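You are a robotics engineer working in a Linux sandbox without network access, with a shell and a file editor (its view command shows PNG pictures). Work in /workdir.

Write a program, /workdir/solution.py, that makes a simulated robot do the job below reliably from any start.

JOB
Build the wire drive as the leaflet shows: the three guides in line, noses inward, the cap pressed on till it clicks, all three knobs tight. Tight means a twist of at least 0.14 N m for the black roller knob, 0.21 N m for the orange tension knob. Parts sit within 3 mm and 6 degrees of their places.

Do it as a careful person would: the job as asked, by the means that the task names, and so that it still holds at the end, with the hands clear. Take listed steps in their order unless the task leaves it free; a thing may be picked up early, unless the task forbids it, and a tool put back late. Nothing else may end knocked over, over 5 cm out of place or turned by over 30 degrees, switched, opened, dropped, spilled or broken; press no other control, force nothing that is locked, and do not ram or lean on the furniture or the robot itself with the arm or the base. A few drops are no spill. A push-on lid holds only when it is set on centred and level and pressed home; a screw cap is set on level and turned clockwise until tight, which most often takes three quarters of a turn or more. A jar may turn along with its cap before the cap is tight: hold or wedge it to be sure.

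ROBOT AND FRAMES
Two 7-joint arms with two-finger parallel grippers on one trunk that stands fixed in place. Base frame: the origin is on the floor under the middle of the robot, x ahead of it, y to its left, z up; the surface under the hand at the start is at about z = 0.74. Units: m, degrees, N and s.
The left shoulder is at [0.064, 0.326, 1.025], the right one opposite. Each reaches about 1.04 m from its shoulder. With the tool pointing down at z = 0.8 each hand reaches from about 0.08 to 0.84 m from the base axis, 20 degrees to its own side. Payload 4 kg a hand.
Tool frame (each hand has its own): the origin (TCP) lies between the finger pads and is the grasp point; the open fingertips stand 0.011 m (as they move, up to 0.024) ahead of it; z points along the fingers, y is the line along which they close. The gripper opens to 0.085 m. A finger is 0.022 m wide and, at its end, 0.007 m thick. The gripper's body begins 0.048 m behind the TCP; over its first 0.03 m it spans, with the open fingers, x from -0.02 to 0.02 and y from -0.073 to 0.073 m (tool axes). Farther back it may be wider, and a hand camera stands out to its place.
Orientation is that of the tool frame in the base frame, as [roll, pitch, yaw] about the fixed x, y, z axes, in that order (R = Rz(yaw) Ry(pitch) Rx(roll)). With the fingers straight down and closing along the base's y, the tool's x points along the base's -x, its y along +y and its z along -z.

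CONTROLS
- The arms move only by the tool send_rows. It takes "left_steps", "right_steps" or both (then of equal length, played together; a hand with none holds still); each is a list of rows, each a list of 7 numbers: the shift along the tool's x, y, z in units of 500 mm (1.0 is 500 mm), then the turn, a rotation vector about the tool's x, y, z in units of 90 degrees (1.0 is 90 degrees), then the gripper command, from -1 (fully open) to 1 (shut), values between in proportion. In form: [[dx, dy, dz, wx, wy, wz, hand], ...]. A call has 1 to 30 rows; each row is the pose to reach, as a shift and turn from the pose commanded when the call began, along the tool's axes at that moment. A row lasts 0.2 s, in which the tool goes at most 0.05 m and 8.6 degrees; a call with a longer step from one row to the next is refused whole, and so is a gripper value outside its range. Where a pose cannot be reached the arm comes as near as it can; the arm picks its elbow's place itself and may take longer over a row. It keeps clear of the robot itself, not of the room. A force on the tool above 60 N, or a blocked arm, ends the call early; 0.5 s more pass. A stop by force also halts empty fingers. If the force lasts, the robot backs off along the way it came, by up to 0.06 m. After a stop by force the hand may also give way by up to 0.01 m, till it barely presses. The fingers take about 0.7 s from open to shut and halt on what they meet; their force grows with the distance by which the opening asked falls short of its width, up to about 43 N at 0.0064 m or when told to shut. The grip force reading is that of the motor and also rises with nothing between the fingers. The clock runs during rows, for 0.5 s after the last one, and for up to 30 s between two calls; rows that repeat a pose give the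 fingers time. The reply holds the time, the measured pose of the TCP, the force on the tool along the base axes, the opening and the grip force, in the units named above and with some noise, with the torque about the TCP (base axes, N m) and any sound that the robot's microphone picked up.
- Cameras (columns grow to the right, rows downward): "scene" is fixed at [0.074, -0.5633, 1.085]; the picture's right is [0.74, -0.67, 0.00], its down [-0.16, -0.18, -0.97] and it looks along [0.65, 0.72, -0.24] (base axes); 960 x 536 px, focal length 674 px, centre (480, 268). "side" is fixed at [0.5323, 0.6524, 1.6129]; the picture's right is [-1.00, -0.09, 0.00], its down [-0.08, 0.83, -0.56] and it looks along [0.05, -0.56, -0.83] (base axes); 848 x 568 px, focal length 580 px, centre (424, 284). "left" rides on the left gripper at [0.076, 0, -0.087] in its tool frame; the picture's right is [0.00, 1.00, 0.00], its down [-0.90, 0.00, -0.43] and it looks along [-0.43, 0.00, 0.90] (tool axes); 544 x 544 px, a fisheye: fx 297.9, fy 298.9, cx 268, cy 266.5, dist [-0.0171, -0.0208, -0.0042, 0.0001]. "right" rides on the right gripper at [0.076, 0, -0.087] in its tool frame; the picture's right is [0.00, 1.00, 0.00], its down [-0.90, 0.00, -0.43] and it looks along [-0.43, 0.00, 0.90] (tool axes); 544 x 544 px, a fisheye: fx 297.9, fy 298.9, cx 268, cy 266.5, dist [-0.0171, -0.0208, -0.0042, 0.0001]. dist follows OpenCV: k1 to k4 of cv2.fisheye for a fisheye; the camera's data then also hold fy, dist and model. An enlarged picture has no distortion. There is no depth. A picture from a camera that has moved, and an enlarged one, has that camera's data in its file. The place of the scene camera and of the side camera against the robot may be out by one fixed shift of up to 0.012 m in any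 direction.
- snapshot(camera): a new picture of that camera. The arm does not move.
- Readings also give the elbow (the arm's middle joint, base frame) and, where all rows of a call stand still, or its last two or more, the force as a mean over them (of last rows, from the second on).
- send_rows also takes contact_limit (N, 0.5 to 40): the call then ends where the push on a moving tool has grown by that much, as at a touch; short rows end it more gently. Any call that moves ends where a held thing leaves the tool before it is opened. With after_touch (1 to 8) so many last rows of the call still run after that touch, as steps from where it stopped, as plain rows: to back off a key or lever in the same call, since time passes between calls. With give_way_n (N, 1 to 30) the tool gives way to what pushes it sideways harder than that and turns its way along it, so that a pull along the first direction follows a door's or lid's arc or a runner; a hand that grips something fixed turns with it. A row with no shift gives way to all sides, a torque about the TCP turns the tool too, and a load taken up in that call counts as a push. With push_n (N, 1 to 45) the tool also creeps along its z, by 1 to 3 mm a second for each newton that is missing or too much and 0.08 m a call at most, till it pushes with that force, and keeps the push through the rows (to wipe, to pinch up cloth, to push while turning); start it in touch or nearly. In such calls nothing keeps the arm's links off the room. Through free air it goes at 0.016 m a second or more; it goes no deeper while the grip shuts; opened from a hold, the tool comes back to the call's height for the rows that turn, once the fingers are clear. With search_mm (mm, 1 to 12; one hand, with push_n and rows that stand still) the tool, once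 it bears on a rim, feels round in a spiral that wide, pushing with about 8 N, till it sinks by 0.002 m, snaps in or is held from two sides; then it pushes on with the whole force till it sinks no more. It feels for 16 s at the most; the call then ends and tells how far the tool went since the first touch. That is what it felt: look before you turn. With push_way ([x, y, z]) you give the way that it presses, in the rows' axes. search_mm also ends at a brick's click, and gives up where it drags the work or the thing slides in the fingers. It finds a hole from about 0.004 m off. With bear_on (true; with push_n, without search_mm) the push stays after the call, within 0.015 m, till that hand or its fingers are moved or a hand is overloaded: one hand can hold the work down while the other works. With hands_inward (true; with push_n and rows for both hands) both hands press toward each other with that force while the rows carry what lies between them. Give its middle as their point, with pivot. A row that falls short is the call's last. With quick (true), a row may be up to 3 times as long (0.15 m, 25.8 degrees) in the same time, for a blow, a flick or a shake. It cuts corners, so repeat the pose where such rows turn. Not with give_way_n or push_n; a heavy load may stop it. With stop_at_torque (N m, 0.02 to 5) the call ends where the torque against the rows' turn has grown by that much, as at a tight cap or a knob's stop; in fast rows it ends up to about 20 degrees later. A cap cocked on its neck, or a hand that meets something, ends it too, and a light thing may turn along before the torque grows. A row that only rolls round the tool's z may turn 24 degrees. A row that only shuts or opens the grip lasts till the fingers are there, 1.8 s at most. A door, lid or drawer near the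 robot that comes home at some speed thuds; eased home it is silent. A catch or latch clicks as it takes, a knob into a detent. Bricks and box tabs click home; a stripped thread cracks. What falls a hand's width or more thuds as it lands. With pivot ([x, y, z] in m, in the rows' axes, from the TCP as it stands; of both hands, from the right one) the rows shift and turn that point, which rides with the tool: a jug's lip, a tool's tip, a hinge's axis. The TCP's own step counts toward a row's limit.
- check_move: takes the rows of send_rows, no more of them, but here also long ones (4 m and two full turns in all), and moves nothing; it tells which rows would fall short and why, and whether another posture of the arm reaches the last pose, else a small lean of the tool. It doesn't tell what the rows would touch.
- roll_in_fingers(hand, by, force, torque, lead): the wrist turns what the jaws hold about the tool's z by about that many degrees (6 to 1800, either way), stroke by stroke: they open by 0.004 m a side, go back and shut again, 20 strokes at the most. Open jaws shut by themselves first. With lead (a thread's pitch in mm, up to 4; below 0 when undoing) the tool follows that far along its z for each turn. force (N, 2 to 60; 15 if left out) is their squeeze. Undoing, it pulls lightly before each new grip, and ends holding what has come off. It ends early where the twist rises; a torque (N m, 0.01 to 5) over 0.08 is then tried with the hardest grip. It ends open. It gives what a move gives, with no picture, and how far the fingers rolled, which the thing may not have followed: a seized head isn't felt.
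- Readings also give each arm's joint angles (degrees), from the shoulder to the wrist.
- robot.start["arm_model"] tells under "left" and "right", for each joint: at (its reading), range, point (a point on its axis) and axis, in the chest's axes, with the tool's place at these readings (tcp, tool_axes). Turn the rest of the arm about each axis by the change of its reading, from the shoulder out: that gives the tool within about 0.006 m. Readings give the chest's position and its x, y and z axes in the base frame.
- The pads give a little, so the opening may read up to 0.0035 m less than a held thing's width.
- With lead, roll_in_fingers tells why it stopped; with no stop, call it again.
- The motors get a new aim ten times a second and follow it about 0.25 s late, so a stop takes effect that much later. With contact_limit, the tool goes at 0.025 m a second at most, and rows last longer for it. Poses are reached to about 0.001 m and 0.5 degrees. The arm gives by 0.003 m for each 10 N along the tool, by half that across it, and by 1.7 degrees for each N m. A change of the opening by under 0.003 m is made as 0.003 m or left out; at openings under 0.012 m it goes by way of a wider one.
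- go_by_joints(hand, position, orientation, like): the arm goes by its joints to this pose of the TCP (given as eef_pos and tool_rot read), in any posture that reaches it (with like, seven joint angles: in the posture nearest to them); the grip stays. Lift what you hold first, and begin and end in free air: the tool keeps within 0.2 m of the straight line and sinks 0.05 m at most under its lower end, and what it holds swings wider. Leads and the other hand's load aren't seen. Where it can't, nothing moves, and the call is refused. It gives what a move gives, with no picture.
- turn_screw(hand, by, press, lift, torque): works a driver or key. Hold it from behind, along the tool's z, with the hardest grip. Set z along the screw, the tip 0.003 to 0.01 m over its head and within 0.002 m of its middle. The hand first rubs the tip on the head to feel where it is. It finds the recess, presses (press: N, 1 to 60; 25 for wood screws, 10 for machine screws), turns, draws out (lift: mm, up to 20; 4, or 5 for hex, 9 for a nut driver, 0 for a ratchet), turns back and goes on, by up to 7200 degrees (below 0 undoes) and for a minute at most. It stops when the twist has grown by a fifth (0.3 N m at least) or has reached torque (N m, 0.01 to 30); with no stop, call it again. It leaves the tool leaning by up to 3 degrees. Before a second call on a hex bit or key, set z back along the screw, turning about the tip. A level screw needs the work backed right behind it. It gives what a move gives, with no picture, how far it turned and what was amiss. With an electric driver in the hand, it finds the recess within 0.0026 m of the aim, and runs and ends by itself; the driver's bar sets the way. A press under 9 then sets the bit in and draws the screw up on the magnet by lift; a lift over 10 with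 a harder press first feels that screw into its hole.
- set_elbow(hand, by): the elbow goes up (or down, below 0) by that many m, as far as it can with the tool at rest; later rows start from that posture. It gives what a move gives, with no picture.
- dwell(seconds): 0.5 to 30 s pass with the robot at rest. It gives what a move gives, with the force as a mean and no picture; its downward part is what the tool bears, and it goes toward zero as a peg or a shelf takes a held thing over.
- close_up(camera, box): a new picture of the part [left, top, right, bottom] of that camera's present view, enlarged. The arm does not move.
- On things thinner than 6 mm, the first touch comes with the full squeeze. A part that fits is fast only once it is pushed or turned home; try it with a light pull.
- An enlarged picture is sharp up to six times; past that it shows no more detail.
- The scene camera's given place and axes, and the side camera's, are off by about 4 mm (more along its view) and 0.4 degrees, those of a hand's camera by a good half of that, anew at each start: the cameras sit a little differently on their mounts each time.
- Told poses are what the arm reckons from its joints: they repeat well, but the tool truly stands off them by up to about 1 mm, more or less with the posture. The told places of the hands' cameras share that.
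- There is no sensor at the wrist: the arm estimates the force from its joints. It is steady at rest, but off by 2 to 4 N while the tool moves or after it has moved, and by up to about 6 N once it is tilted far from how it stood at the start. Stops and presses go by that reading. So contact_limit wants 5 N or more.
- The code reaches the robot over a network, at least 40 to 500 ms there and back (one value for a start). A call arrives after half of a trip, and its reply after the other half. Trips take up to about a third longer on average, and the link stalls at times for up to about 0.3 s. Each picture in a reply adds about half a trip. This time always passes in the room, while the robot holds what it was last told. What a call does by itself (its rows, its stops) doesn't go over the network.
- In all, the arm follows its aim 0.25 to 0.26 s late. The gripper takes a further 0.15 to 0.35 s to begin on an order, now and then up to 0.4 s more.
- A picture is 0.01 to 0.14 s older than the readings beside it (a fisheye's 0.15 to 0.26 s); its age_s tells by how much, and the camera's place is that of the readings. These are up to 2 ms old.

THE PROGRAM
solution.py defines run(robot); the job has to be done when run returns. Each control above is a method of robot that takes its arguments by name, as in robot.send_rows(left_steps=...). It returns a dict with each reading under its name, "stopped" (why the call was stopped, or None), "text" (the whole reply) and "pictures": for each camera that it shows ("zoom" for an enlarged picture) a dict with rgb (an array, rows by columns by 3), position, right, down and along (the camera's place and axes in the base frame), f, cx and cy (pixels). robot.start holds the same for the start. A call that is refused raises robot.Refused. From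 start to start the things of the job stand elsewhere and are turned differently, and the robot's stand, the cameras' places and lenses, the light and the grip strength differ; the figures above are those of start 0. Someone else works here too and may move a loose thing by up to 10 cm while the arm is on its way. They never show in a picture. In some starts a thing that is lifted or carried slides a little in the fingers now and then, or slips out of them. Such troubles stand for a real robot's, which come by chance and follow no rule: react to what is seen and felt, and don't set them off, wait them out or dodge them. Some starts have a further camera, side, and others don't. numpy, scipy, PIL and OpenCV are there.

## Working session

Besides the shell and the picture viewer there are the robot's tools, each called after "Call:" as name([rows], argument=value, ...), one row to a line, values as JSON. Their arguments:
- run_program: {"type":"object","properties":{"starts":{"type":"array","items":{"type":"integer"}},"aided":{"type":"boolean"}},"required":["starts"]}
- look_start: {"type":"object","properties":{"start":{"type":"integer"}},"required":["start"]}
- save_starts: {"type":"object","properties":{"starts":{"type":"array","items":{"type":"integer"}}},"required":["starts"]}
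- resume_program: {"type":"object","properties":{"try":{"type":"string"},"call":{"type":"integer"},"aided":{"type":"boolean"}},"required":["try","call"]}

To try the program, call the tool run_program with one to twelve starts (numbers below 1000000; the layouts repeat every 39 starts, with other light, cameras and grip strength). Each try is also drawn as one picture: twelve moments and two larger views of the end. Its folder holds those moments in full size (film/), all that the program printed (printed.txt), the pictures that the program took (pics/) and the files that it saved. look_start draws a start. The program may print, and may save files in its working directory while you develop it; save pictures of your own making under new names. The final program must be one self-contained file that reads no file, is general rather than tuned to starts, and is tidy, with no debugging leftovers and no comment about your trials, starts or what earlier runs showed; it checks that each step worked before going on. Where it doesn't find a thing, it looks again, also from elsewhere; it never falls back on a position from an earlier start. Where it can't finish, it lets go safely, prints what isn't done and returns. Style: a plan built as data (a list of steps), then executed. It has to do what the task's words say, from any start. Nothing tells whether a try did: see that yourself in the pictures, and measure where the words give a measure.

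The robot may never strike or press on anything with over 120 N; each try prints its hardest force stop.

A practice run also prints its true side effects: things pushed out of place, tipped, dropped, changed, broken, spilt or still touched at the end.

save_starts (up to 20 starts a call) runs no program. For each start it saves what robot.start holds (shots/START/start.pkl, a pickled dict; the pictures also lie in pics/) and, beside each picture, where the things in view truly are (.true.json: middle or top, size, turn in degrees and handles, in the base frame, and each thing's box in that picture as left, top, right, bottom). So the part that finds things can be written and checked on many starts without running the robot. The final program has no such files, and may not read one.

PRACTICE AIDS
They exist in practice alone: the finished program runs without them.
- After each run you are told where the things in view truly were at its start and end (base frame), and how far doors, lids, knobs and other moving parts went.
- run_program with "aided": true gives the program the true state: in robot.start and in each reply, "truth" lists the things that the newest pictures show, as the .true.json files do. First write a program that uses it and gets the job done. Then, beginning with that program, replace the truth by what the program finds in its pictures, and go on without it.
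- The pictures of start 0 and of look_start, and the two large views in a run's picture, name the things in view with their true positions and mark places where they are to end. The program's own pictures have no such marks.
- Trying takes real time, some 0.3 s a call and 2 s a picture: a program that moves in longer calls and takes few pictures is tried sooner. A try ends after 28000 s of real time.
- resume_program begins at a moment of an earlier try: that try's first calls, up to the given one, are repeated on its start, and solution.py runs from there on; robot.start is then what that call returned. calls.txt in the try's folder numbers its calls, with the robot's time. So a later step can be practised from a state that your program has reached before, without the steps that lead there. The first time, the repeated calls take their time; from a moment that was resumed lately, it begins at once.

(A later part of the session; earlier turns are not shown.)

```bash
cd /workdir; cat src/e_arm.py src/f_bench.py src/g_plan.py
```

```text
# ---------------------------------------------------------------- the arms

DOWN = np.diag([-1.0, 1.0, -1.0, 1.0])  # fingers down, the camera on the robot's side
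OPEN = 85.0
HIGH = 1000.0  # the TCP while the table is looked over


class Trouble(Exception):
    """Something did not go as it should; the step may be tried again."""


class Hopeless(Exception):
    """The job cannot be finished."""


def fingertip(opening):
    """How far the fingertips stand ahead of the TCP; they swing on links."""
    return np.sqrt(57.5 ** 2 - (opening / 2 - 5.7) ** 2) - 33.3


def hand_shape(opening):
    h, e = opening / 2, fingertip(opening)
    hand = Shape().solid(-17, 17, -45, 45, -100, -48)
    for x, y0, y1, z0, z1 in [(11, h, h + 7.5, e - 38, e), (7.5, h + 7.5, h + 13.6, e - 38, e - 4),
                              (19.5, h + 4, h + 19, e - 58, e - 39), (13.5, h + 19, h + 32, e - 58, e - 40),
                              (19.5, 8, max(68, h + 33), -100, e - 58)]:
        hand.solid(-x, x, y0, y1, z0, z1).solid(-x, x, -y1, -y0, z0, z1)
    return hand


@lru_cache
def hand_points(opening):
    """Points on the hand's outside, with its wrist and camera."""
    bulky = [(-40, 40, -40, 40, -180, -95), (58, 100, -16, 16, -118, -78), (-58, -30, -16, 16, -120, -76),
             (-45, 45, -45, 45, -360, -180)]
    points = []
    for box in hand_shape(opening).boxes + bulky:
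        pitch = 3.8 if box[5] > 0 else 9 if box[5] > -50 else 14
        ticks = [np.linspace(a, b, 2 + int((b - a) / pitch)) for a, b in zip(box[0::2], box[1::2])]
        grid = np.array(list(product(*ticks)))
        on_faces = np.isclose(grid, box[0::2]) | np.isclose(grid, box[1::2])
        points.append(grid[(on_faces.sum(1) > 1) | np.isclose(grid[:, 2], box[5])])
    return np.vstack(points)


def slant(tool):
    return 180 - lean(tool)


def hand_yaw(tool):
    return np.degrees(np.arctan2(-tool[0, 1], tool[1, 1]))


def camera_pose(picture):
    T = shift(*np.multiply(picture["position"], 1000))
    T[:3, :3] = Rotation.from_matrix(np.c_[picture["right"], picture["down"], picture["along"]]).as_matrix()
    return T


class Arm:
    def __init__(self, robot, side, sounds):
        self.robot, self.side, self.sounds, self.reply, self.command = robot, side, sounds, robot.start, -1.0
        model = robot.start["arm_model"][side]
        joints = (np.array(model["point"]) + robot.start["chest position"]) * 1000
        self.shoulder = np.r_[joints[0, :2], joints[1, 2]]
        self.links = norm(joints[3] - joints[1]), norm(joints[5] - joints[3])
        self.hand_length = norm(self.tool[:3, 3] - joints[5])
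        self.senses = np.sign(model["axis"][0][2]), -np.sign(np.dot(model["axis"][6], self.tool[:3, 2]))
        self.lens = robot.start["pictures"][side]
        self.mount = self.told_mount = inv(self.tool) @ camera_pose(self.lens)

    def call(self, control, **arguments):
        """Runs one of the robot's controls; tells why it stopped early, if it did."""
        try:
            self.reply = getattr(self.robot, control)(**arguments)
        except self.robot.Refused as refusal:
            raise Trouble(f"{control} was refused: {refusal}") from refusal
        self.sounds.append(str(self.reply.get("heard", "")))
        return self.reply["stopped"]

    def read(self, name):
        return np.array(self.reply[f"{self.side}_{name}"])

    @property
    def tool(self):
        T = shift(*self.read("eef_pos") * 1000)
        T[:3, :3] = Rotation.from_euler("xyz", self.read("tool_rot"), degrees=True).as_matrix()
        return T

    @property
    def opening(self):
        return float(self.read("gripper_width")) * 1000

    @property
    def down(self):
        """Straight down, in the tool's axes."""
        return (-self.tool[2, :3]).tolist()

    def to_wrist(self, tool):
        return tool[:3, 3] - self.hand_length * tool[:3, 2] - self.shoulder

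    def spare_reach(self, tool):
        return sum(self.links) - norm(self.to_wrist(tool))

    def azimuth(self, tool):
        d = self.to_wrist(tool)
        return np.degrees(np.arctan2(d[1], d[0]))

    def posture(self, tool):
        """The joint angles for that pose with the elbow up. The last is 0 with the camera away from the shoulder."""
        d, (a, b) = self.to_wrist(tool), self.links
        elbow = np.arccos(np.clip((d @ d - a * a - b * b) / (2 * a * b), -1, 1))
        rise = np.arctan2(norm(d[:2]), d[2]) - np.arctan2(b * np.sin(elbow), a + b * np.cos(elbow))
        M = turn(y=-np.degrees(rise + elbow)) @ turn(z=-self.azimuth(tool)) @ tool
        wrist = np.arctan2(M[1, 2], M[0, 2]), np.arccos(np.clip(M[2, 2], -1, 1)), np.arctan2(M[2, 1], M[2, 0])
        return np.r_[self.azimuth(tool), np.degrees([rise, 0, elbow, *wrist])]

    def wrist_roll(self, tool):
        return self.posture(tool)[6]

    @property
    def roll(self):
        """The wrist's roll now, which may be past half a turn."""
        joint = self.senses[1] * self.read("joint angles")[6]
        return joint + wrap(self.wrist_roll(self.tool) - joint)

    def swung(self, tool):
        """How far the hand is turned from that pose about the upright, the way that the wrist has gone."""
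        rolled = self.roll - self.wrist_roll(tool)
        return rolled + wrap(hand_yaw(self.tool) - hand_yaw(tool) - rolled)

    def upright(self, point, roll):
        """The pose at that point with the fingers down and the wrist at that roll."""
        return shift(*point) @ turn(z=self.azimuth(shift(*point) @ DOWN) + roll - 180) @ DOWN

    def drawn_in(self, tool, spare=8.0):
        """The pose, if need be shifted level toward the shoulder till it is in reach."""
        d = self.to_wrist(tool)
        radius = np.sqrt((sum(self.links) - spare) ** 2 - d[2] ** 2)
        return shift(*d[:2] * min(0.0, radius / norm(d[:2]) - 1)) @ tool

    def follow(self, poses, **options):
        """Runs through the poses, one to a row; tells why it stopped early, if it did."""
        for first in range(0, len(poses), 30):
            here, rows = inv(self.tool), []
            if first:
                here = inv(poses[first - 1])
            for T in poses[first:first + 30]:
                step = here @ T
                rows.append([*map(float, step[:3, 3] / 500), *map(float, rotvec(step) / 90), self.command])
            if self.call("send_rows", **{f"{self.side}_steps": rows}, **options):
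                return self.reply["stopped"]
        return None

    def line(self, goal, pace=20.0, start=None):
        start = self.tool if start is None else start
        d = gap(start, goal)
        n = int(max(norm(d[:3]) / pace, norm(d[3:]) / 7.5)) + 1
        return [nudged(start, d * k / n) for k in range(1, n + 1)]

    def move(self, goal, pace=20.0, **options):
        return self.follow(self.line(goal, pace), **options)

    def glide(self, poses):
        """Follows a way on which nothing should stop the hand."""
        if self.follow(poses):
            raise Trouble(f"the {self.side} hand was {self.reply['stopped']}")

    def rise(self, by):
        if by > 0:
            self.glide(self.line(self.drawn_in(shift(z=by) @ self.tool, 3), 10))

    def settle(self, goal, within=0.25):
        """Moves to a near pose in free air, and corrects what the joints' play leaves."""
        for _ in range(4):
            self.glide(self.line(goal))
            error = gap(self.tool, goal)
            if norm(error[:2]) < within and abs(error[2]) < 0.7 and norm(error[3:]) < 0.4:
                return
        if norm(error[:3]) > 2 or norm(error[3:]) > 1.5:
            raise Trouble(f"the {self.side} hand does not get to its pose")

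    def travel(self, goal, height):
        """Up till the TCP is at that height, across with the wrist rolling the way that it can, and down."""
        if self.command < 1:
            self.straighten()
        start = self.tool
        height = max(height, goal[2, 3])
        a, b = (self.drawn_in(shift(z=max(0.0, height - T[2, 3])) @ T) for T in (start, goal))
        swing = self.wrist_roll(b) + self.azimuth(b) - self.roll - self.azimuth(a)
        rest = gap(a, nudged(b, [0, 0, 0, 0, 0, -swing]))
        n = int(max(norm(rest[:3]) / 35, (abs(swing) + norm(rest[3:])) / 7)) + 2
        shares = np.arange(1, n + 1) / n
        across = [nudged(nudged(a, rest * s), [0, 0, 0, 0, 0, swing * s]) for s in shares]
        for poses in ([self.line(a, 25)] if a[2, 3] > start[2, 3] + 1 else []) + [across]:
            for first in range(0, len(poses), 22):
                stops = [self.tool] + [self.drawn_in(T, 4) for T in poses[first:first + 22]]
                self.glide([T for here, there in zip(stops, stops[1:]) for T in self.line(there, 45, here)])
        if norm(gap(self.tool, b)[:3]) > 15:
            raise Trouble(f"the {self.side} hand fell short on its way")
        self.settle(goal, 1.5)

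    def straighten(self):
        """Takes the posture with the elbow up, in which no joint but the last is near its end."""
        q = self.read("joint angles")
        if q[1] > -10 and abs(q[2]) < 45 and abs(q[4]) < 70:
            return
        self.rise(HIGH - self.tool[2, 3])
        tool = self.drawn_in(self.upright(self.tool[:3, 3], np.clip(self.roll, -120, 120)), 15)
        like = self.posture(tool) * (self.senses[0], 1, 1, 1, 1, 1, self.senses[1])
        if tool[2, 3] > HIGH - 20:
            self.call("go_by_joints", hand=self.side, position=(tool[:3, 3] / 1000).tolist(), like=like.tolist(),
                      orientation=Rotation.from_matrix(tool[:3, :3]).as_euler("xyz", degrees=True).tolist())

    def fingers(self, opening, wait=True):
        """Opens to that width, now or with the next move; 0 grips with the full force."""
        self.command = float(np.clip(1 - 2 * opening / OPEN, -1, 1))
        if wait:
            self.follow([self.tool] * 3)

    def view(self, picture):
        tool = camera_pose(picture) @ inv(self.told_mount)
        tool[:3, 3] = self.tool[:3, 3]
        return View(picture, tool, self.mount, max(self.opening, 0))

    def snapshot(self):
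        return self.view(self.robot.snapshot(camera=self.side)["pictures"][self.side])

    def look(self, points):
        """An enlarged picture that takes in the points."""
        pixels = to_pixels(self.lens, apply(inv(self.tool @ self.mount), points))
        size = self.lens["rgb"].shape[0]
        half = np.clip(np.ptp(pixels, axis=0).max() / 2, size / 12, 0.33 * size)
        middle = (pixels.min(0) + pixels.max(0)) / 2 - size / 2
        middle *= min(1.0, (0.58 * size - 1.25 * half) / (norm(middle) + 1e-9))
        middle = np.clip(middle + size / 2, half + 2, size - half - 2)
        box = [int(v) for v in (*(middle - half), *(middle + half))]
        return self.view(self.robot.close_up(camera=self.side, box=box)["pictures"]["zoom"])


# ---------------------------------------------------------------- the bench from above

CELL = 2.0
GRID = np.stack(np.meshgrid(np.arange(150, 1150, CELL), np.arange(-700, 900, CELL), indexing="ij"), -1)
LABEL = shift(-45, -56)  # the middle of the base's yellow label, which is 50 long

Blob = namedtuple("Blob", "point area colour")


def disc(diameter):
    n = int(diameter / CELL) | 1
    return cv2.getStructuringElement(cv2.MORPH_ELLIPSE, (n, n))


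def patches(mask):
    count, labels = cv2.connectedComponents(np.uint8(mask))
    return (labels == i for i in range(1, count))


class Overview:
    """A fisheye picture laid out on the grid: which cells it shows, and how far they differ from the bare table."""

    def __init__(self, view):
        self.view, self.level = view, TABLE + 10
        self.colour, self.seen = self.laid_out(self.level)
        red = self.colour[..., 0]
        usual = np.median(self.colour[self.seen & (red <= np.percentile(red[self.seen], 40))], axis=0)
        self.contrast = norm(self.colour - usual) - 0.03
        for _ in range(2):
            bare = np.float32(self.bare)
            sums = cv2.GaussianBlur(self.colour * bare[..., None], (0, 0), 12) + 0.02 * usual
            self.contrast = norm(self.colour - sums / (cv2.GaussianBlur(bare, (0, 0), 12)[..., None] + 0.02))

    @property
    def bare(self):
        return self.seen & (self.contrast < 0.1)

    def laid_out(self, z):
        view, points = self.view, np.dstack([GRID, np.full(GRID.shape[:2], z)])
        seen = norm(GRID - view.eye[:2]) < view.eye[2] - z
        seen[seen] = unit(points[seen] - view.eye) @ view.camera[:3, 2] > 0.68
        seen[seen] = ~view.hand[0].hides(apply(inv(view.tool), points[seen]), apply(inv(view.tool), view.eye), -2)
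        pixels = np.zeros(GRID.shape)
        pixels[seen] = view.project(points[seen])
        log = np.log(view.sample(cv2.GaussianBlur(np.float32(view.picture["rgb"]), (0, 0), 0.9), pixels) + 2)
        return log[..., [0, 2]] - log[..., [1]], seen

    def base_guesses(self):
        """The poses in which the base may stand, going by what looks like its label."""
        colour, seen = self.laid_out(TABLE + PLATE)
        yellow = np.uint8(seen & (colour[..., 1] < -0.65) & (colour[..., 0] < 0.5))
        for patch in patches(cv2.morphologyEx(yellow, cv2.MORPH_CLOSE, disc(6))):
            middle, sides, angle = cv2.minAreaRect(np.float32(GRID[patch]))
            if 40 < max(sides) < 58 and 5 < min(sides) < 20:
                for way in (0, 180):
                    yield shift(*middle, TABLE + PLATE) @ turn(z=angle + way + 90 * np.argmax(sides)) @ inv(LABEL)

    def blobs(self, known):
        """The small things that stand out from the table beside the known bodies, the clearest first."""
        seen, eye = self.seen.copy(), self.view.eye
        rays = np.dstack([GRID, np.full(GRID.shape[:2], self.level)]) - eye
        on_table = eye + rays * (eye[2] - TABLE) / (eye[2] - self.level)
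        for shape, T in known:
            seen[seen] = ~shape.hides(apply(inv(T), on_table[seen]), apply(inv(T), eye), -5)
        for least in (0.17, 0.1):
            marked = np.uint8(~seen | (self.contrast > least))
            small = marked & ~cv2.morphologyEx(marked, cv2.MORPH_OPEN, disc(70)) & seen
            for patch in patches(cv2.morphologyEx(small, cv2.MORPH_OPEN, disc(6))):
                if patch.sum() * CELL ** 2 > 120:
                    yield Blob(np.r_[GRID[patch].mean(0), self.level], patch.sum() * CELL ** 2,
                               np.median(self.colour[patch], axis=0))

    def empty_at(self, point, radius):
        return self.bare[norm(GRID - point[:2]) < radius].mean() > 0.93


class Bench:
    """Where the table has been seen bare; all else may be in the hands' way."""

    def __init__(self):
        self.bare = np.zeros(GRID.shape[:2], bool)
        self.vacant = self.bare.copy()
        self.room = np.zeros(GRID.shape[:2], np.float32)

    def note(self, overview, base):
        self.bare |= overview.bare
        self.vacant |= overview.bare
        free = self.bare if base is None else self.bare | (norm(GRID - base[:2, 3]) < 150)
        taken = cv2.morphologyEx(np.uint8(~free), cv2.MORPH_OPEN, disc(50))
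        inside, outside = (cv2.distanceTransform(mask, cv2.DIST_L2, 5) for mask in (taken, 1 - taken))
        self.room = (outside - inside) * CELL

    def claim(self, spot):
        """Keeps a spot from being chosen again till it is seen bare anew."""
        self.vacant &= norm(GRID - spot[:2, 3]) > 70

    def distance(self, points):
        """About how far the points are from the clutter, which is taken to narrow with height."""
        i, j = np.clip((points[:, :2] - GRID[0, 0]) / CELL, 0, np.array(self.room.shape) - 1).astype(int).T
        return self.room[i, j] + 0.25 * (points[:, 2] - TABLE)


# ---------------------------------------------------------------- choosing how to hold a part

Hold = namedtuple("Hold", "grip tilt tool")  # tool: the tool's pose in the part's frame
Stance = namedtuple("Stance", "cost tool")
Route = namedtuple("Route", "cost arm hold take put", defaults=(None,) * 4)
TILTS = (0, -5, 5, -10, 10, -15, 15, -20, 20, -30, 30)


def holds(kind):
    for tilt, grip in product(TILTS, kind.grips):
        dip = abs(np.sin(np.radians(tilt)))
        aside = np.sign(tilt) * min(4.0, 12 * dip)
        for flip in (0, 180) if kind.folds == 1 else (0,):
            yield Hold(grip, tilt, grip.frame @ shift(z=grip.low + (10 - abs(aside)) * dip) @ turn(z=flip)
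                       @ DOWN @ turn(y=tilt) @ shift(x=aside, z=-fingertip(grip.width)))


@lru_cache
def wide_holds(kind):
    """Holds from all round for a part that has fallen, each with what speaks against it; the firmest first."""
    found, flips = [], (0, 180) if kind.folds == 1 else (0,)
    for grip, flip, tilt, depth, aside in product(kind.grips + kind.spare_grips, flips, range(-180, 180, 15),
                                                  (8, 5, 3, 1), (0, -6, 6, -9, 9)):
        tip, strip = fingertip(grip.width), np.arange(grip.low, grip.high + 0.1)
        tool = shift(z=strip.mean()) @ turn(z=flip) @ DOWN @ turn(y=tilt) @ shift(x=aside, z=depth - tip)
        x, _, z = apply(inv(tool), strip[:, None] * (0, 0, 1)).T
        bearing, tool = np.sum((abs(x) < 9.5) & (z < tip - 1.5)), grip.frame @ tool
        if (bearing >= 4 and kind.shape.distance(apply(tool, hand_points(grip.width + 4))).min() > 1
                and hand_shape(grip.width + 4).distance(apply(inv(tool), kind.shape.points)).min() > 0):
            found.append((max(0, 8 - bearing) + (8 - depth) / 8 + (aside / 7) ** 2, Hold(grip, tilt, tool)))
    return sorted(found, key=lambda f: f[0])


def rests(kind, grip):
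    """The steady ways to put a held part down, each with how far that is from standing."""
    for angle, cost in ((0, 0), (90, 20), (-90, 20), (180, 0 if kind.reversible else 40)):
        T = turn(z=grip.heading) @ turn(x=angle) @ turn(z=-grip.heading) @ shift(*-kind.centre)
        height = -apply(T, kind.shape.points)[:, 2].min()
        if height < 22:
            yield cost, shift(z=height) @ T


def best_stance(arm, tools, opening, moves, obstacles, bench, roomy, roll=0):
    """Of the tool poses the one that is best in reach, also after each of the moves, clear of the obstacles
    by about roomy, and near that roll of the wrist."""
    points, best = hand_points(opening), Stance(np.inf, None)
    near = [(shape, T) for shape, T in obstacles if norm(T[:2, 3] - tools[0][:2, 3]) < 260 or shape is BASE]
    for tool in (tool for tool in tools if slant(tool) < 63):
        spare = min(arm.spare_reach(move @ tool) for move in [np.eye(4), *moves])
        *_, elbow, twist, bend, wrist = arm.posture(tool)
        cost = (max(0, 25 - spare) / 10 + max(0, abs(wrist) - 140) / 8 + abs(wrist - roll) / 200
                + max(0, slant(tool) - 30) ** 2 / 300 + max(0, abs(twist) - 40) / 20 + max(0, 35 - bend, bend - 90) / 10)
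        if spare > 5 and abs(wrist) < 165 and elbow < 138 and abs(twist) < 75 and 12 < bend < 104 and cost < best.cost:
            hand = apply(tool, points)
            room = distances(hand, near).min() if hand[:, 2].min() > TABLE + 2 else 0
            cost += 8 * max(0, 1 - room / roomy) ** 2 if room > 0.1 * roomy else np.inf
            cost += np.clip(10 - bench.distance(hand).min(), 0, 60) / 8
            best = min(best, Stance(cost, tool), key=lambda stance: stance.cost)
    return best
```

```bash
cd /workdir; sed -n 1,340p src/h_job.py
```

```text
# ---------------------------------------------------------------- the job

HOVER = 60.0  # a carried part's foot over the plate
DETOUR = 6.0  # what it costs to put a part down and take it anew
ATTEMPTS = 12
SURVEY = [(570, 190), (800, 200), (800, 470), (550, 470), (570, -50), (760, -50), (790, -320), (550, -320)]


@dataclass(eq=False)
class Part:
    """A loose part."""
    kind: Kind
    pose: np.ndarray


Load = namedtuple("Load", "arm kind hold held")  # held: the tool's pose in the part's frame, as seen


class Job:
    def __init__(self, robot):
        self.sounds = []
        self.arms = [Arm(robot, side, self.sounds) for side in ("left", "right")]
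        self.active, self.load = self.arms[0], None
        self.base, self.bench, self.parts, self.seated = None, Bench(), [], []
        self.doubts = []  # points near which a missing part may be
        self.failures = []  # the holds that did not get the present part, each with the point where it was sought

    # ---- what is known

    def fitted(self, but=None):
        return [(place.kind.shape, self.base @ place.seat) for place in self.seated if place is not but]

    def bodies(self, but=None):
        built = [] if self.base is None else [(BASE, self.base), *self.fitted(but)]
        return built + [(part.kind.shape, part.pose) for part in self.parts if part is not but]

    def loose(self, kind):
        return [part for part in self.parts if part.kind is kind]

    def missing(self):
        needed = [place.kind for place in PLACES if place not in self.seated]
        return [kind for kind in KINDS if len(self.loose(kind)) < needed.count(kind)]

    def complete(self):
        return self.base is not None and not self.missing()

    def clear_height(self):
        """The height of the TCP at which an empty hand passes over all."""
        top = max([38.5] + [place.seat[2, 3] + place.kind.height for place in self.seated])
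        return TABLE + PLATE + top + (65 if self.missing() else 40)

    def park(self, arm):
        arm.travel(arm.upright([330, 1.45 * arm.shoulder[1], HIGH], np.clip(arm.roll, -90, 90)), HIGH)

    def arm_for(self, spot):
        return min(self.arms, key=lambda arm: norm(arm.shoulder[:2] - spot[:2]) - 60 * (arm is self.active))

    def use(self, arm):
        if arm is not self.active:
            self.park(self.active)
        self.active = arm

    # ---- finding things

    def scan(self, spot, roll=0):
        """Looks down on the table from over the spot, notes what has come or gone, and gives the new blobs."""
        arm = self.arm_for(spot)
        self.use(arm)
        if self.load is None:
            arm.fingers(OPEN, wait=False)
        tool = arm.upright([*spot, HIGH], roll) @ shift(x=-arm.mount[0, 3])
        arm.travel(arm.drawn_in(tool, 15), self.clear_height())
        overview = Overview(arm.snapshot())
        if self.base is None:
            for fit in (locate_base(overview.view, guess, [], 8, 6) for guess in overview.base_guesses()):
                if fit.score > 0.35:
                    self.base = level(fit.pose, TABLE + PLATE)
        if self.load is not None:
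            return []
        self.bench.note(overview, self.base)
        self.parts = [part for part in self.parts if not overview.empty_at(part.pose[:3, 3], part.kind.radius + 4)]
        new = []
        for blob in overview.blobs(self.bodies()):
            if distances(blob.point[None], self.bodies())[0] > 3 and all(norm(blob.point - b.point) > 12 for b in new):
                new.append(blob)
                self.identify(arm, blob)
        return new

    def identify(self, arm, blob):
        """Takes an enlarged picture of a blob and notes the part that explains it best, if any does."""
        view = arm.look(around(shift(*blob.point), 45 if blob.area > 1500 else 30, -10, 20))
        found = []
        for kind in KINDS:
            mismatch = norm(blob.colour - kind.colour)
            if mismatch < 1.0 and blob.area > 0.6 * kind.radius ** 2:
                rise = (view.eye[2] - TABLE - 0.55 * kind.height) / (view.eye[2] - blob.point[2])
                x, y, _ = view.eye + rise * (blob.point - view.eye) - kind.shape.middle
                pose, score, count = locate(view, kind, shift(x, y, TABLE), self.bodies(), 13, 180)
                score -= 0.25 * max(0, mismatch - 0.25)
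                if score > (0.42 if kind.folds > 20 else 0.58):
                    found.append((count * (score - 0.3), Part(kind, pose)))
        if found:
            part = max(found, key=lambda f: f[0])[1]
            if part.kind in self.missing() and all(norm(gap(part.pose, p.pose)[:2]) > 14 for p in self.parts):
                self.parts.append(part)

    def lookouts(self, near):
        """Spots to look from, with the wrist's roll: all over the table, round the base, and all over again."""
        def nearest(spots):
            return spots if near is None else sorted(spots, key=lambda spot: norm(near[:2] - spot))

        yield from ((spot, 0) for spot in nearest(SURVEY))
        if self.base is not None:
            ring = apply(self.base, [(150, 0, 0), (0, 130, 0), (-150, 0, 0), (0, -130, 0)])[:, :2]
            yield from ((spot, roll) for roll in (0, 110) for spot in nearest(list(ring)))
        for roll in (100, -100):
            yield from ((spot, roll) for spot in nearest(list(product((420, 680), (560, 300, 40, -220, -440)))))

    def search(self, found, near=None):
        for spot, roll in self.lookouts(near):
            if found():
                break
            self.scan(spot, roll)
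        return found()

    def circle(self, arm, areas, stations=((-110, 0), (0, 0), (110, 0))):
        """Pictures of each area (a set of points) from several sides; a station is the wrist's roll and a height."""
        self.use(arm)
        arm.fingers(OPEN, wait=False)
        way = 1 if arm.roll < 0 else -1
        for roll, rise in stations:
            tool = arm.upright([*np.vstack(areas).mean(0)[:2], self.clear_height() + rise], way * roll) @ shift(x=-15)
            arm.travel(arm.drawn_in(tool, 15), self.clear_height())
            yield [arm.look(points) for points in areas]

    def calibrate(self, arm):
        """Finds how the camera sits on the hand, from views of the base."""
        sights, start = [], self.base
        for view, in self.circle(arm, [around(start, 75, 0, 20)], ((-110, 5), (0, 60), (0, 0), (110, 5))):
            pose, score, _ = locate_base(view, start, [], 12, 3)
            if score < 0.35:
                self.base = None
                raise Trouble("the base is not where it was")
            sights.append((view, inv(view.camera) @ pose))
        sigma = np.array([2.5, 2.5, 2.5, 0.3, 0.3, 0.3, 5, 5, 0.5, 0.01, 0.01, 3])

        def model(x, i):
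            return sights[i][0].tool @ nudged(arm.told_mount, x[:6]), nudged(start, x[6:])

        def misfit(x):
            poses = [model(x, i) for i in range(len(sights))]
            errors = [gap(inv(camera) @ base, seen) for (camera, base), (_, seen) in zip(poses, sights)]
            return np.r_[np.ravel(np.array(errors) / (0.3, 0.3, 0.5, 1, 1, 0.3)), x / sigma]

        x = least_squares(misfit, np.zeros(12)).x
        x = adjust([(view, BASE, []) for view, _ in sights], model, x, sigma, (1.5, 1, 0.7, 0.5))
        arm.mount, self.base = nudged(arm.told_mount, x[:6]), nudged(start, x[6:])

    def survey(self):
        """Finds the base and the parts, and calibrates the hand cameras."""
        self.park(self.arms[1])
        self.active = self.arms[0]
        for spot in SURVEY:
            self.scan(spot)
        self.search(self.complete)
        if self.base is None:
            raise Trouble("the base is not to be seen")
        for arm in sorted(self.arms, key=lambda arm: arm is not self.active):
            self.calibrate(arm)

    def sight_base(self, arm):
        """Takes the base's pose anew from where the hand is, which cancels the arm's own errors there."""
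        others = self.fitted()
        if self.load is not None:
            others.append((self.load.kind.shape, arm.tool @ inv(self.load.held)))
        pose, score, _ = locate_base(arm.look(around(self.base, 80, 0, 20)), self.base, others, 3, 0)
        if score < 0.35:
            self.base = None
            raise Trouble("the base is not where it was")
        self.base = pose

    # ---- choosing arms and holds

    def mistrust(self, hold):
        return sum(1 + 2 * (failed.tilt == hold.tilt) for failed, _ in self.failures if failed.grip == hold.grip)

    def route(self, kind, part, targets, turning=False):
        """The best arm and hold to take the part, if one is given, and to put it in one of the target poses."""
        best, obstacles = Route(np.inf), [*self.bodies(but=part), (UNDER_PLATE, self.base)]
        moves = [shift(z=min(60, TABLE + PLATE + HOVER - targets[0][2, 3]))]
        moves += [about(targets[0][:3, 3], angle) for angle in (-50, 50) if turning]
        for hold, arm in product(holds(kind), self.arms):
            cost = (abs(hold.tilt) / 4 + 2 * DETOUR * (turning and hold.tilt != 0)
                    + 0.7 * kind.grips.index(hold.grip) + 0.5 * (arm is not self.active) + self.mistrust(hold))
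            take = Stance(0, arm.tool)
            if cost < best.cost and isinstance(part, Part):
                take = best_stance(arm, [part.pose @ S @ hold.tool for S in kind.likenesses], hold.grip.width + 14,
                                   [shift(z=45)], obstacles, self.bench, 12, arm.roll)
            if cost + take.cost < best.cost:
                put = best_stance(arm, [T @ hold.tool for T in targets], hold.grip.width + 4, moves, obstacles,
                                  self.bench, 4, 90 if turning else arm.wrist_roll(take.tool))
                if cost + take.cost + put.cost < best.cost:
                    best = Route(cost + take.cost + put.cost, arm, hold, take.tool, put.tool)
        return best

    def approaches(self, spot):
        """The level directions from which a hand can lean far over to take what lies on the spot."""
        ways = [spot @ turn(z=a) for a in range(0, 360, 15)]
        tools = [[T @ shift(z=5) @ turn(y=60) @ DOWN @ turn(z=flip) @ shift(x=9, z=-25) for flip in (0, 180)] for T in ways]
        costs = np.array([min(best_stance(arm, pair, 22, [shift(z=50)], self.bodies(), self.bench, 4).cost
                              for arm in self.arms) for pair in tools])
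        costs = np.minimum(costs, 20)
        costs += (np.roll(costs, 1) + np.roll(costs, -1)) / 2
        return np.array([T[:3, 0] for T, cost in zip(ways, costs) if cost <= np.percentile(costs, 25)])

    def landing(self, arm, kind, hold, spot, approaches, limit=np.inf):
        """The best stance in which to put a held part down on the spot: standing if that can be, else with its
        top toward one of the approaches, so that it can be stood up next."""
        best = Stance(limit, None)
        for cost, rest in rests(kind, hold.grip):
            drop = max(0.0, 2.5 - apply(rest @ hold.tool, hand_points(hold.grip.width))[:, 2].min())
            cost += drop
            if cost < best.cost and drop < 7:
                poses = [spot @ turn(z=a) @ shift(z=drop) @ rest for a in range(0, 360, 15)]
                poses = [T for T in poses if abs(T[2, 2]) > 0.5 or max(approaches @ T[:3, 2]) > 0.99]
                stance = best_stance(arm, [T @ hold.tool for T in poses], hold.grip.width + 5, [shift(z=45)],
                                     self.bodies(), self.bench, 10)
                if cost + stance.cost < best.cost:
                    best = Stance(cost + stance.cost, stance.tool)
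        return best

    def rescue_route(self, kind, pose, play, skew):
        """The best arm and hold to take a part in any pose, and to put it down nearer to standing. The fingers
        come wider than it by the play, and may be askew to it, so that it turns as they shut."""
        best, spot, obstacles = Route(np.inf), self.free_spot(45), self.bodies()
        approaches, poses = self.approaches(spot), [kind.squared(pose) @ S for S in kind.likenesses]
        for (cost, hold), arm in product(wide_holds(kind), self.arms):
            cost += self.mistrust(hold)
            if cost + 20 * hold.grip.axial < best.cost:
                tools = [nudged(T @ hold.tool, [0, 0, 0, 0, 0, a]) for T in poses for a in {-skew, skew}]
                take = best_stance(arm, tools, hold.grip.width + play, [shift(z=50)], obstacles, self.bench, play / 2)
                if cost + take.cost < best.cost:
                    put = self.landing(arm, kind, hold, spot, approaches, best.cost - cost - take.cost)
                    if put.tool is not None:
                        best = Route(cost + take.cost + put.cost, arm, hold, take.tool, put.tool)
        return best

    def seats(self, place):
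        return [self.base @ place.seat @ S for S in place.kind.likenesses]

    def free_spot(self, radius):
        """A bare place on the table with room around it, in reach of both arms if there is one."""
        cells = GRID[::5, ::5][self.bench.vacant[::5, ::5]]
        points = np.c_[cells, np.full(len(cells), TABLE + 5)]
        room = np.min([distances(points, self.bodies()), distances(points, [(UNDER_PLATE, self.base)]) - 25,
                       self.bench.distance(points) + 10], axis=0) - radius
        reach = np.max([norm(cells - arm.shoulder[:2]) for arm in self.arms], axis=0)
        merit = np.minimum(room, 20) * 4 + np.minimum(room, 50) - np.maximum(reach - 660, 0) / 2 - reach / 50
        return shift(*cells[merit.argmax()], TABLE)

    # ---- handling

    def grasp(self, arm, hold, tool, tolerance):
        """Feels its way to that pose and shuts the fingers; checks the width of what they hold."""
        self.failures.append((hold, apply(tool, (0, 0, fingertip(hold.grip.width)))))
        if arm.move(tool @ shift(z=-1), 5, contact_limit=8):
            raise Trouble("the hand met something on its way down")
        arm.settle(tool)
        arm.fingers(0)
        if abs(arm.opening - hold.grip.width) > tolerance:
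            raise Trouble("the fingers did not close on it as they should")
        self.failures.pop()

    def take(self, part, route):
        """Takes a close look at the part, grips it and checks the grip."""
        arm, kind, width = route.arm, part.kind, route.hold.grip.width
        self.use(arm)
        arm.fingers(width + 14, wait=False)
        arm.travel(shift(z=42) @ route.take, self.clear_height())
        self.parts.remove(part)
        self.doubts = [part.pose[:3, 3]]
        view = arm.look(around(part.pose, kind.radius + 10, 0, kind.height))
        pose, score, _ = locate(view, kind, part.pose, self.bodies(), 8, 9)
        if score < 0.3 or abs(gap(part.pose, pose)[5]) > 15:
            raise Trouble("it is not where it was")
        tool = pose @ inv(part.pose) @ route.take
        arm.glide(arm.line(shift(z=42) @ tool))
        self.grasp(arm, route.hold, tool, 2.5)
        view = arm.look(around(pose, kind.radius + 5, 0, kind.height))
        guess = level(view.tool @ inv(route.hold.tool), pose[2, 3])
        pose, score, _ = locate(view, kind, guess, self.bodies(), 3, 2 if kind.folds == 1 else 9)
        if score < 0.35 or norm(gap(guess, pose)[:2]) > 3:
            pose = guess
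        self.load = Load(arm, kind, route.hold, inv(pose) @ view.tool)

    def check_hold(self):
        """Looks how the part sits in the fingers; allows for it having slid along them."""
        arm, kind, hold, held = self.load
        if arm.opening < hold.grip.width - 3:
            raise Trouble("it has left the fingers")
        view = arm.look(around(arm.tool @ inv(held), kind.radius + 5, 0, kind.height))
        was, others = view.tool @ inv(held), self.bodies()
        turns = np.linspace(-0.4, 0.4, 5) * 360 / kind.folds if kind.folds > 2 else [0]
        slid = match(view, kind.shape, [was @ turn(z=a) for a in turns], others, 7, 0.5,
                     ((0, 0, 1), view.tool[:3, 1] / 4))
        kept, slid = (refine(view, kind.shape, T, (0.3, 0.3, 3, 1.5, 1.5, 3), others) for T in (was, slid))
        now, score, _ = slid if slid.score > kept.score + 0.1 else kept
        slide = gap(was, now)
        if score < 0.3 or lean(now) > 4 or abs(slide[2]) > (1.5 if hold.tilt else 6.5):
            raise Trouble("it has slid in the fingers")
        if abs(slide[2]) > 1:
            self.load = self.load._replace(held=shift(z=-slide[2]) @ held)

    def carry(self, tool):
        """Lifts the held part over all, and brings it to that pose of the tool."""
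        arm, kind, _, held = self.load
        below = max(T[2, 3] - apply(T @ inv(held), kind.shape.points)[:, 2].min() for T in (arm.tool, tool))
        arm.travel(tool, TABLE + PLATE + HOVER + below)

    def let_go(self):
        arm, width = self.load.arm, self.load.hold.grip.width
        self.load = None
        arm.fingers(width + 5)

    def set_down(self, tool):
        """Puts the held part on the table, and gives its pose there."""
        arm, _, _, held = self.load
        self.bench.claim(tool)
        self.carry(shift(z=45) @ tool)
        arm.move(shift(z=-2) @ tool, 4, contact_limit=8)
        if arm.tool[2, 3] > tool[2, 3] + 12:
            raise Trouble("the free spot is taken")
        pose = arm.tool @ inv(held)
        self.doubts = [pose[:3, 3]]
        self.let_go()
        arm.glide(arm.line(arm.drawn_in(arm.tool @ shift(z=-45), 3), 10))
        return pose

    def put_away(self):
        """Puts what the hand holds on a free spot."""
```

```bash
cd /workdir; sed -n 341,700p src/h_job.py
```

```text
        arm, kind, hold, held = self.load
        self.use(arm)
        spot = self.free_spot(45)
        stance = self.landing(arm, kind, hold._replace(tool=held), spot, self.approaches(spot))
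        if stance.tool is None:
            self.bench.claim(spot)
            raise Trouble("there is no room to put it down")
        self.set_down(stance.tool)

    def relay(self, part, angle):
        """Moves a part to a free spot, with that heading if it can; tells whether a hand could do so."""
        spot = self.free_spot(part.kind.radius) @ turn(z=angle)
        for angles, limit in (([0], DETOUR), (range(0, 360, 15), np.inf)):
            route = self.route(part.kind, part, [spot @ turn(z=a) for a in angles])
            if route.cost < limit:
                self.take(part, route)
                self.parts.append(Part(part.kind, level(self.set_down(route.put), TABLE)))
                return True
        return False

    def make_room(self, blocked):
        """Moves a neighbour away from a part that no hand can get at; tells whether it could."""
        near = sorted(self.parts, key=lambda part: norm(gap(part.pose, blocked.pose)[:2]))
        self.parts.append(blocked)
        try:
            return any(self.relay(part, 0) for part in near if norm(gap(part.pose, blocked.pose)[:2]) < 90)
        finally:
            self.parts.remove(blocked)

    def insert(self, place, put):
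        """Brings the held part over its seat and lowers it there; a knob is started on its thread."""
        arm, _, hold, _ = self.load
        seat = inv(self.base) @ put @ inv(hold.tool)
        self.carry(shift(z=HOVER - seat[2, 3]) @ put)
        self.sight_base(arm)
        self.check_hold()
        tool = self.base @ seat @ self.load.held
        arm.glide(arm.line(shift(z=place.entry + 8) @ tool))
        arm.settle(shift(z=place.entry + 2) @ tool)
        self.sounds.clear()
        bottom = tool[2, 3] + place.rest
        arm.move(shift(z=place.rest - 2) @ tool, 2, contact_limit=10)
        if arm.tool[2, 3] > bottom + 2:
            arm.follow([arm.tool] * 3, push_n=10, search_mm=4, push_way=arm.down)
            arm.move(shift(z=bottom - 2 - arm.tool[2, 3]) @ arm.tool, 2, contact_limit=10)
        self.check_hold()
        if (arm.tool @ inv(self.load.held))[2, 3] > (self.base @ seat)[2, 3] + place.rest + 2.5:
            raise Trouble("it does not go on")
        if place.tight:
            self.swing(arm, place, arm.tool, self.leeway(arm, place, arm.tool)[0], True)
        self.let_go()
        arm.rise(HOVER - seat[2, 3] - place.rest)
        if place.tight:
            self.sight_base(arm)

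    def check_seat(self, arm, place):
        """Notes the part as seated if a picture shows it so."""
        kind, seat = place.kind, self.base @ place.seat @ shift(z=place.rest)
        view = arm.look(around(seat, kind.radius + 10, 0, kind.height))
        pose, score, _ = locate(view, kind, seat, self.bodies(), 3, 180 if kind.folds > 2 else 8)
        error = gap(seat, pose)
        if score < 0.35 or norm(error[:2]) > 2.8:
            self.doubts.insert(0, seat[:3, 3])
            raise Trouble("it is not on its seat")
        if kind.folds in (1, 2) and abs(error[5]) > 4:
            self.parts.append(Part(kind, pose))
            raise Trouble("it is not in line")
        self.seated.append(place)
        self.doubts, self.failures = [], []

    def reach_for(self, place, kind, opening, rise):
        """Brings a hand over a seated part; gives the route and the tool's pose at the part."""
        route = self.route(kind, place, self.seats(place), place.tight > 0)
        if route.cost == np.inf:
            raise Hopeless("no hand can get at it")
        arm, in_base = route.arm, inv(self.base) @ route.put
        self.use(arm)
        arm.fingers(opening, wait=False)
        arm.travel(shift(z=rise) @ route.put, self.clear_height())
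        self.sight_base(arm)
        return route, self.base @ in_base

    # ---- parts that have gone missing

    def examine(self, kind, middles, hints):
        """The best sighting of a part in the tiles with those middles, from three sides."""
        areas = [around(shift(*middle), TILE + 0.7 * kind.radius, -15, 15) for middle in middles]
        views = list(zip(*self.circle(self.arm_for(np.mean(middles, 0)), areas)))
        for part in self.parts:  # a falling part may have shoved its neighbours
            if norm(part.pose[:3, 3] - middles[0]) < TILE + part.kind.radius:
                fit = max((locate(view, part.kind, part.pose, [], 20, 180) for view in views[0]), key=lambda f: f.score)
                part.pose = fit.pose if fit.score > 0.55 and fit.count > 100 else part.pose
        found = [find_fallen(seen, kind, middle, self.bodies(), hints) for seen, middle in zip(views, middles)]
        return ranked(Sighting(score - 0.08 * sum(norm(p - apply(pose, kind.centre)) < 25 for _, p in self.failures), pose)
                      for score, pose in found)[0]

    def hunt(self, kind):
        """The pose of a missing part. The longer nothing better shows, the less clear a sighting may be."""
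        near = self.doubts[0] if self.doubts else self.active.tool[:3, 3]
        plate_turn = 0 if norm(near[:2] - self.base[:2, 3]) < 160 else len(SURVEY)
        place = next(place for place in PLACES if place not in self.seated)
        best, examined = Sighting(0.0, None), []
        for n, (spot, roll) in enumerate([*((doubt[:2], 0) for doubt in self.doubts), *self.lookouts(near)]):
            blobs = self.scan(spot, roll)
            if kind not in self.missing():
                part = self.loose(kind)[-1]
                self.parts.remove(part)
                score, pose = self.examine(kind, [apply(part.pose, kind.centre)], [part.pose])
                upright = kind.righted(pose)
                return part.pose if score < 0.3 or lean(upright) < 20 and upright[2, 3] < TABLE + 6 else pose
            for blob in sorted(blobs, key=lambda blob: norm(blob.point - near)):
                if (best.score < 0.55 and norm(blob.colour - kind.colour) < 0.6 and blob.area < 2 * kind.outline
                        and self.bench.distance(blob.point[None])[0] > 0
                        and all(norm(blob.point - point) > 15 for point in examined)):
                    examined.append(blob.point)
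                    best = ranked([best, self.examine(kind, [blob.point], [])])[0]
            if n == plate_turn and best.score < 0.55:
                hints = [self.base @ place.seat @ shift(z=place.rest)] if place.kind is kind else []
                best = ranked([best, self.examine(kind, apply(self.base, OVER_PLATE), hints)])[0]
            if best.score > max(0.3, 0.55 - 0.05 * n):
                return best.pose
        raise Hopeless(f"the {kind.name} is not to be seen")

    def rescue(self, kind, pose):
        """Takes a part that lies in any pose, and puts it on the table: standing, or at least nearer to that."""
        for play, skew in ((8, 0), (3, 0), (12, 15), (20, 30)):
            route = self.rescue_route(kind, pose, play, skew)
            if route.arm is not None:
                break
        else:
            if not self.make_room(Part(kind, pose)):
                raise Hopeless(f"no hand can get at the {kind.name}")
            self.doubts = [pose[:3, 3]]
            return
        arm, self.doubts = route.arm, [pose[:3, 3]]
        self.use(arm)
        arm.fingers(route.hold.grip.width + play, wait=False)
        arm.travel(route.take @ shift(z=-45), self.clear_height())
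        self.grasp(arm, route.hold, route.take, 3.5)
        self.load = Load(arm, kind, route.hold, route.hold.tool)
        out = shift(z=40) @ arm.tool if pose[2, 3] > TABLE + PLATE / 2 else arm.tool @ shift(z=-45)
        if arm.move(out, 4, contact_limit=15) and arm.opening > route.hold.grip.width - 3.5:
            self.let_go()
            self.failures.append((route.hold, pose[:3, 3]))
            raise Trouble("it is caught")
        self.set_down(route.put)

    def gather(self):
        """Finds the missing parts; one that has toppled or lies on the base is stood on the table."""
        for _ in range(ATTEMPTS):
            if not self.missing():
                return
            kind, place = self.missing()[0], next(place for place in PLACES if place not in self.seated)
            pose = kind.righted(self.hunt(kind))
            errors = np.array([gap(seat, pose) for seat in self.seats(place)])
            error = errors[norm(errors[:, 3:]).argmin()]
            if lean(pose) < 12 and pose[2, 3] < TABLE + 5:
                self.parts.append(Part(kind, level(pose, TABLE)))
            elif (kind is place.kind and norm(error[:2]) < 2.8 and error[2] < place.rest + 2.5 and lean(pose) < 8
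                  and (kind.folds not in (1, 2) or abs(error[5]) < 4)):
                self.seated.append(place)
            else:
                self.rescue(kind, pose)
        raise Hopeless(f"the {kind.name} cannot be made to stand")

    # ---- turning knobs

    def leeway(self, arm, place, tool):
        """How far the tool can swing from that pose about a knob's axis, clockwise (below 0) and the other way."""
        axis, limits = (self.base @ place.seat)[:3, 3], []
        points, obstacles = hand_points(place.kind.grips[0].width + 8), self.bodies(but=place)
        for way in (-1, 1):
            angle = 0
            while abs(angle) < 170:
                T = about(axis, angle + 5 * way) @ tool
                if (arm.spare_reach(T) < 5 or way * arm.wrist_roll(T) > 155
                        or distances(apply(T, points), obstacles).min() < 0.5):
                    break
                angle += 5 * way
            limits.append(angle)
        return limits

    def swing(self, arm, place, tool, angle, gripping):
        """Swings the hand about a knob's axis to that angle from the pose; tells whether the twist stopped it."""
        axis, start = (self.base @ place.seat)[:3, 3], arm.swung(tool)
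        rows = 30 if gripping else 2 + int(abs(angle - start) / 7)
        poses = [about(axis, a) @ tool for a in np.linspace(start, angle, rows + 1)[1:]]
        return arm.follow(poses, stop_at_torque=place.tight + 0.16) if gripping else arm.glide(poses)

    def stroke(self, arm, place, tool, start, end):
        """Grips the knob with the hand swung to one angle, and turns it to the other."""
        self.swing(arm, place, tool, start, False)
        arm.fingers(0)
        stiff = self.swing(arm, place, tool, end, True)
        arm.fingers(place.kind.grips[0].width + 8)
        return stiff

    def sight_knob(self, arm, place):
        """A knob's pose in the base's frame, with its height."""
        kind, seat, others = place.kind, self.base @ place.seat, self.bodies(but=place)
        view = arm.look(around(seat, kind.radius + 6, 0, kind.height))
        pose = locate(view, kind, seat, others, 6, 180).pose
        return refine(view, kind.shape, pose, (3, 3, 3, 0.01, 0.01, 3), others, depth=0.01).pose

    def holds_fast(self, arm, place, hold, tool):
        """Whether the knob is down, and stays as it is under well over its twist or the slipping hardest grip."""
        fold, before = 360 / place.kind.folds, self.sight_knob(arm, place)
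        if before[2, 3] > (self.base @ place.seat)[2, 3] + 3:
            return False
        ahead, back = self.leeway(arm, place, tool)
        start = np.clip(arm.swung(tool), ahead + 1.25 * fold, back - fold / 2)
        start += wrap(heading(before) - heading(tool @ inv(hold.tool)) - start, fold)
        self.stroke(arm, place, tool, start, start - 0.75 * fold)
        return abs(wrap(heading(self.sight_knob(arm, place)) - heading(before), fold)) < fold / 7

    # ---- the plan's actions

    def seat(self, place):
        """Brings a part to its seat, by way of a free spot where one hold will not do well for both ends."""
        kind, turning = place.kind, place.tight > 0

        def choose():
            routes = [(part, self.route(kind, part, self.seats(place), turning)) for part in self.loose(kind)]
            return min(routes, key=lambda r: r[1].cost)

        self.gather()
        if place in self.seated:
            return
        if place.covers:
            self.align(place.covers)
        part, route = choose()
        if route.cost > DETOUR and route.cost > DETOUR + self.route(kind, None, self.seats(place), turning).cost:
            if not self.relay(part, heading(self.base @ place.seat)):
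                self.parts.remove(part)
                self.rescue(kind, part.pose)
                self.gather()
            part, route = choose()
        if route.cost == np.inf:
            raise Trouble("no hand can bring it to its seat")
        self.take(part, route)
        self.insert(place, route.put)
        self.check_seat(route.arm, place)

    def align(self, place):
        """Looks whether a seated part is still in line, and seats it anew if not."""
        if place not in self.seated:
            return self.seat(place)
        route, _ = self.reach_for(place, place.kind, 40, 40)
        self.seated.remove(place)
        return self.check_seat(route.arm, place)

    def press(self, place):
        """Pushes the cap home with the shut fingers."""
        top = place.kind.height
        route, tool = self.reach_for(place, replace(place.kind, grips=[Grip(0, 0, top, top)]), 0, 35)
        arm = route.arm
        arm.settle(shift(z=6) @ tool)
        arm.move(shift(z=-3) @ tool, 1, contact_limit=8)
        arm.follow([arm.tool] * 12, push_n=32, push_way=arm.down)
        home = arm.tool[2, 3] < tool[2, 3] + 2
        arm.rise(35)
        if not (home or any("snap" in sound or "click" in sound for sound in self.sounds)):
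            raise Trouble("it has not clicked")

    def screw(self, place):
        """Turns a knob down till it is tight."""
        route, tool = self.reach_for(place, place.kind, place.kind.grips[0].width + 10, 28)
        arm, tool = route.arm, shift(z=place.rest / 3) @ tool
        arm.settle(shift(z=26) @ tool)
        if arm.move(shift(z=1) @ tool, 4, contact_limit=8):
            raise Trouble("the hand met something on its way down")
        turns = 0
        while turns < 4 * place.rest / PITCH:
            if route.hold.tilt:
                ahead, back = self.leeway(arm, place, tool)
                back = min(back, ahead + 170)
                stiff = self.stroke(arm, place, tool, back, ahead) or turns > place.rest / PITCH - 1
                turns += max(back - ahead, 60) / 360
            else:
                stiff = arm.call("roll_in_fingers", hand=arm.side, by=1800, lead=PITCH, torque=place.tight + 0.08)
                turns += max(arm.reply.get("fingers rolled", 0), 180) / 360
                arm.settle(about(tool[:3, 3], arm.swung(tool)) @ tool, 0.5)
            if stiff and self.holds_fast(arm, place, route.hold, tool):
                return arm.rise(28)
        raise Trouble("it does not get tight")

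    # ---- running the plan

    def free_hand(self):
        """Takes the hand up from whatever it was at, and puts down what it holds."""
        arm = self.active
        if self.load is not None and arm.opening < self.load.hold.grip.width - 3:
            self.doubts.insert(0, arm.tool[:3, 3])
            self.load = None
        if self.load is None:
            arm.fingers(min(OPEN, max(arm.opening + 6, OPEN * (1 - arm.command) / 2)))
        arm.rise(self.clear_height() - arm.tool[2, 3])
        if self.base is None and not self.search(lambda: self.base is not None, arm.tool[:3, 3]):
            raise Hopeless("the base is not to be seen")
        if self.load is not None:
            self.put_away()

    def persist(self, name, action, *arguments):
        """Tries an action till it has worked."""
        for attempt in range(ATTEMPTS):
            try:
                if attempt:
                    self.free_hand()
                return action(*arguments)
            except (Trouble, ValueError, cv2.error) as trouble:  # the latter two come of a fit that has run wild
                print(f"{name}: {trouble}")
        raise Hopeless(f"{name} has failed too often")

    def withdraw(self):
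        """Lets go of everything and takes the hand out of the way."""
        for move in (self.free_hand, self.free_hand, lambda: self.park(self.active)):
            try:
                move()
            except (Trouble, Hopeless) as trouble:
                print(f"withdrawing: {trouble}")


def run(robot):
    job, steps = Job(robot), [(f"{action} the {place.kind.name}", action, place) for action, place in PLAN]
    try:
        job.persist("look the bench over", job.survey)
        while steps:
            name, action, place = steps[0]
            job.persist(name, getattr(job, action), place)
            steps.pop(0)
    except Hopeless as reason:
        print(f"Stopped: {reason}.")
    job.withdraw()
    print(f"Not done: {', '.join(name for name, *_ in steps)}." if steps else "The wire drive is built.")
```

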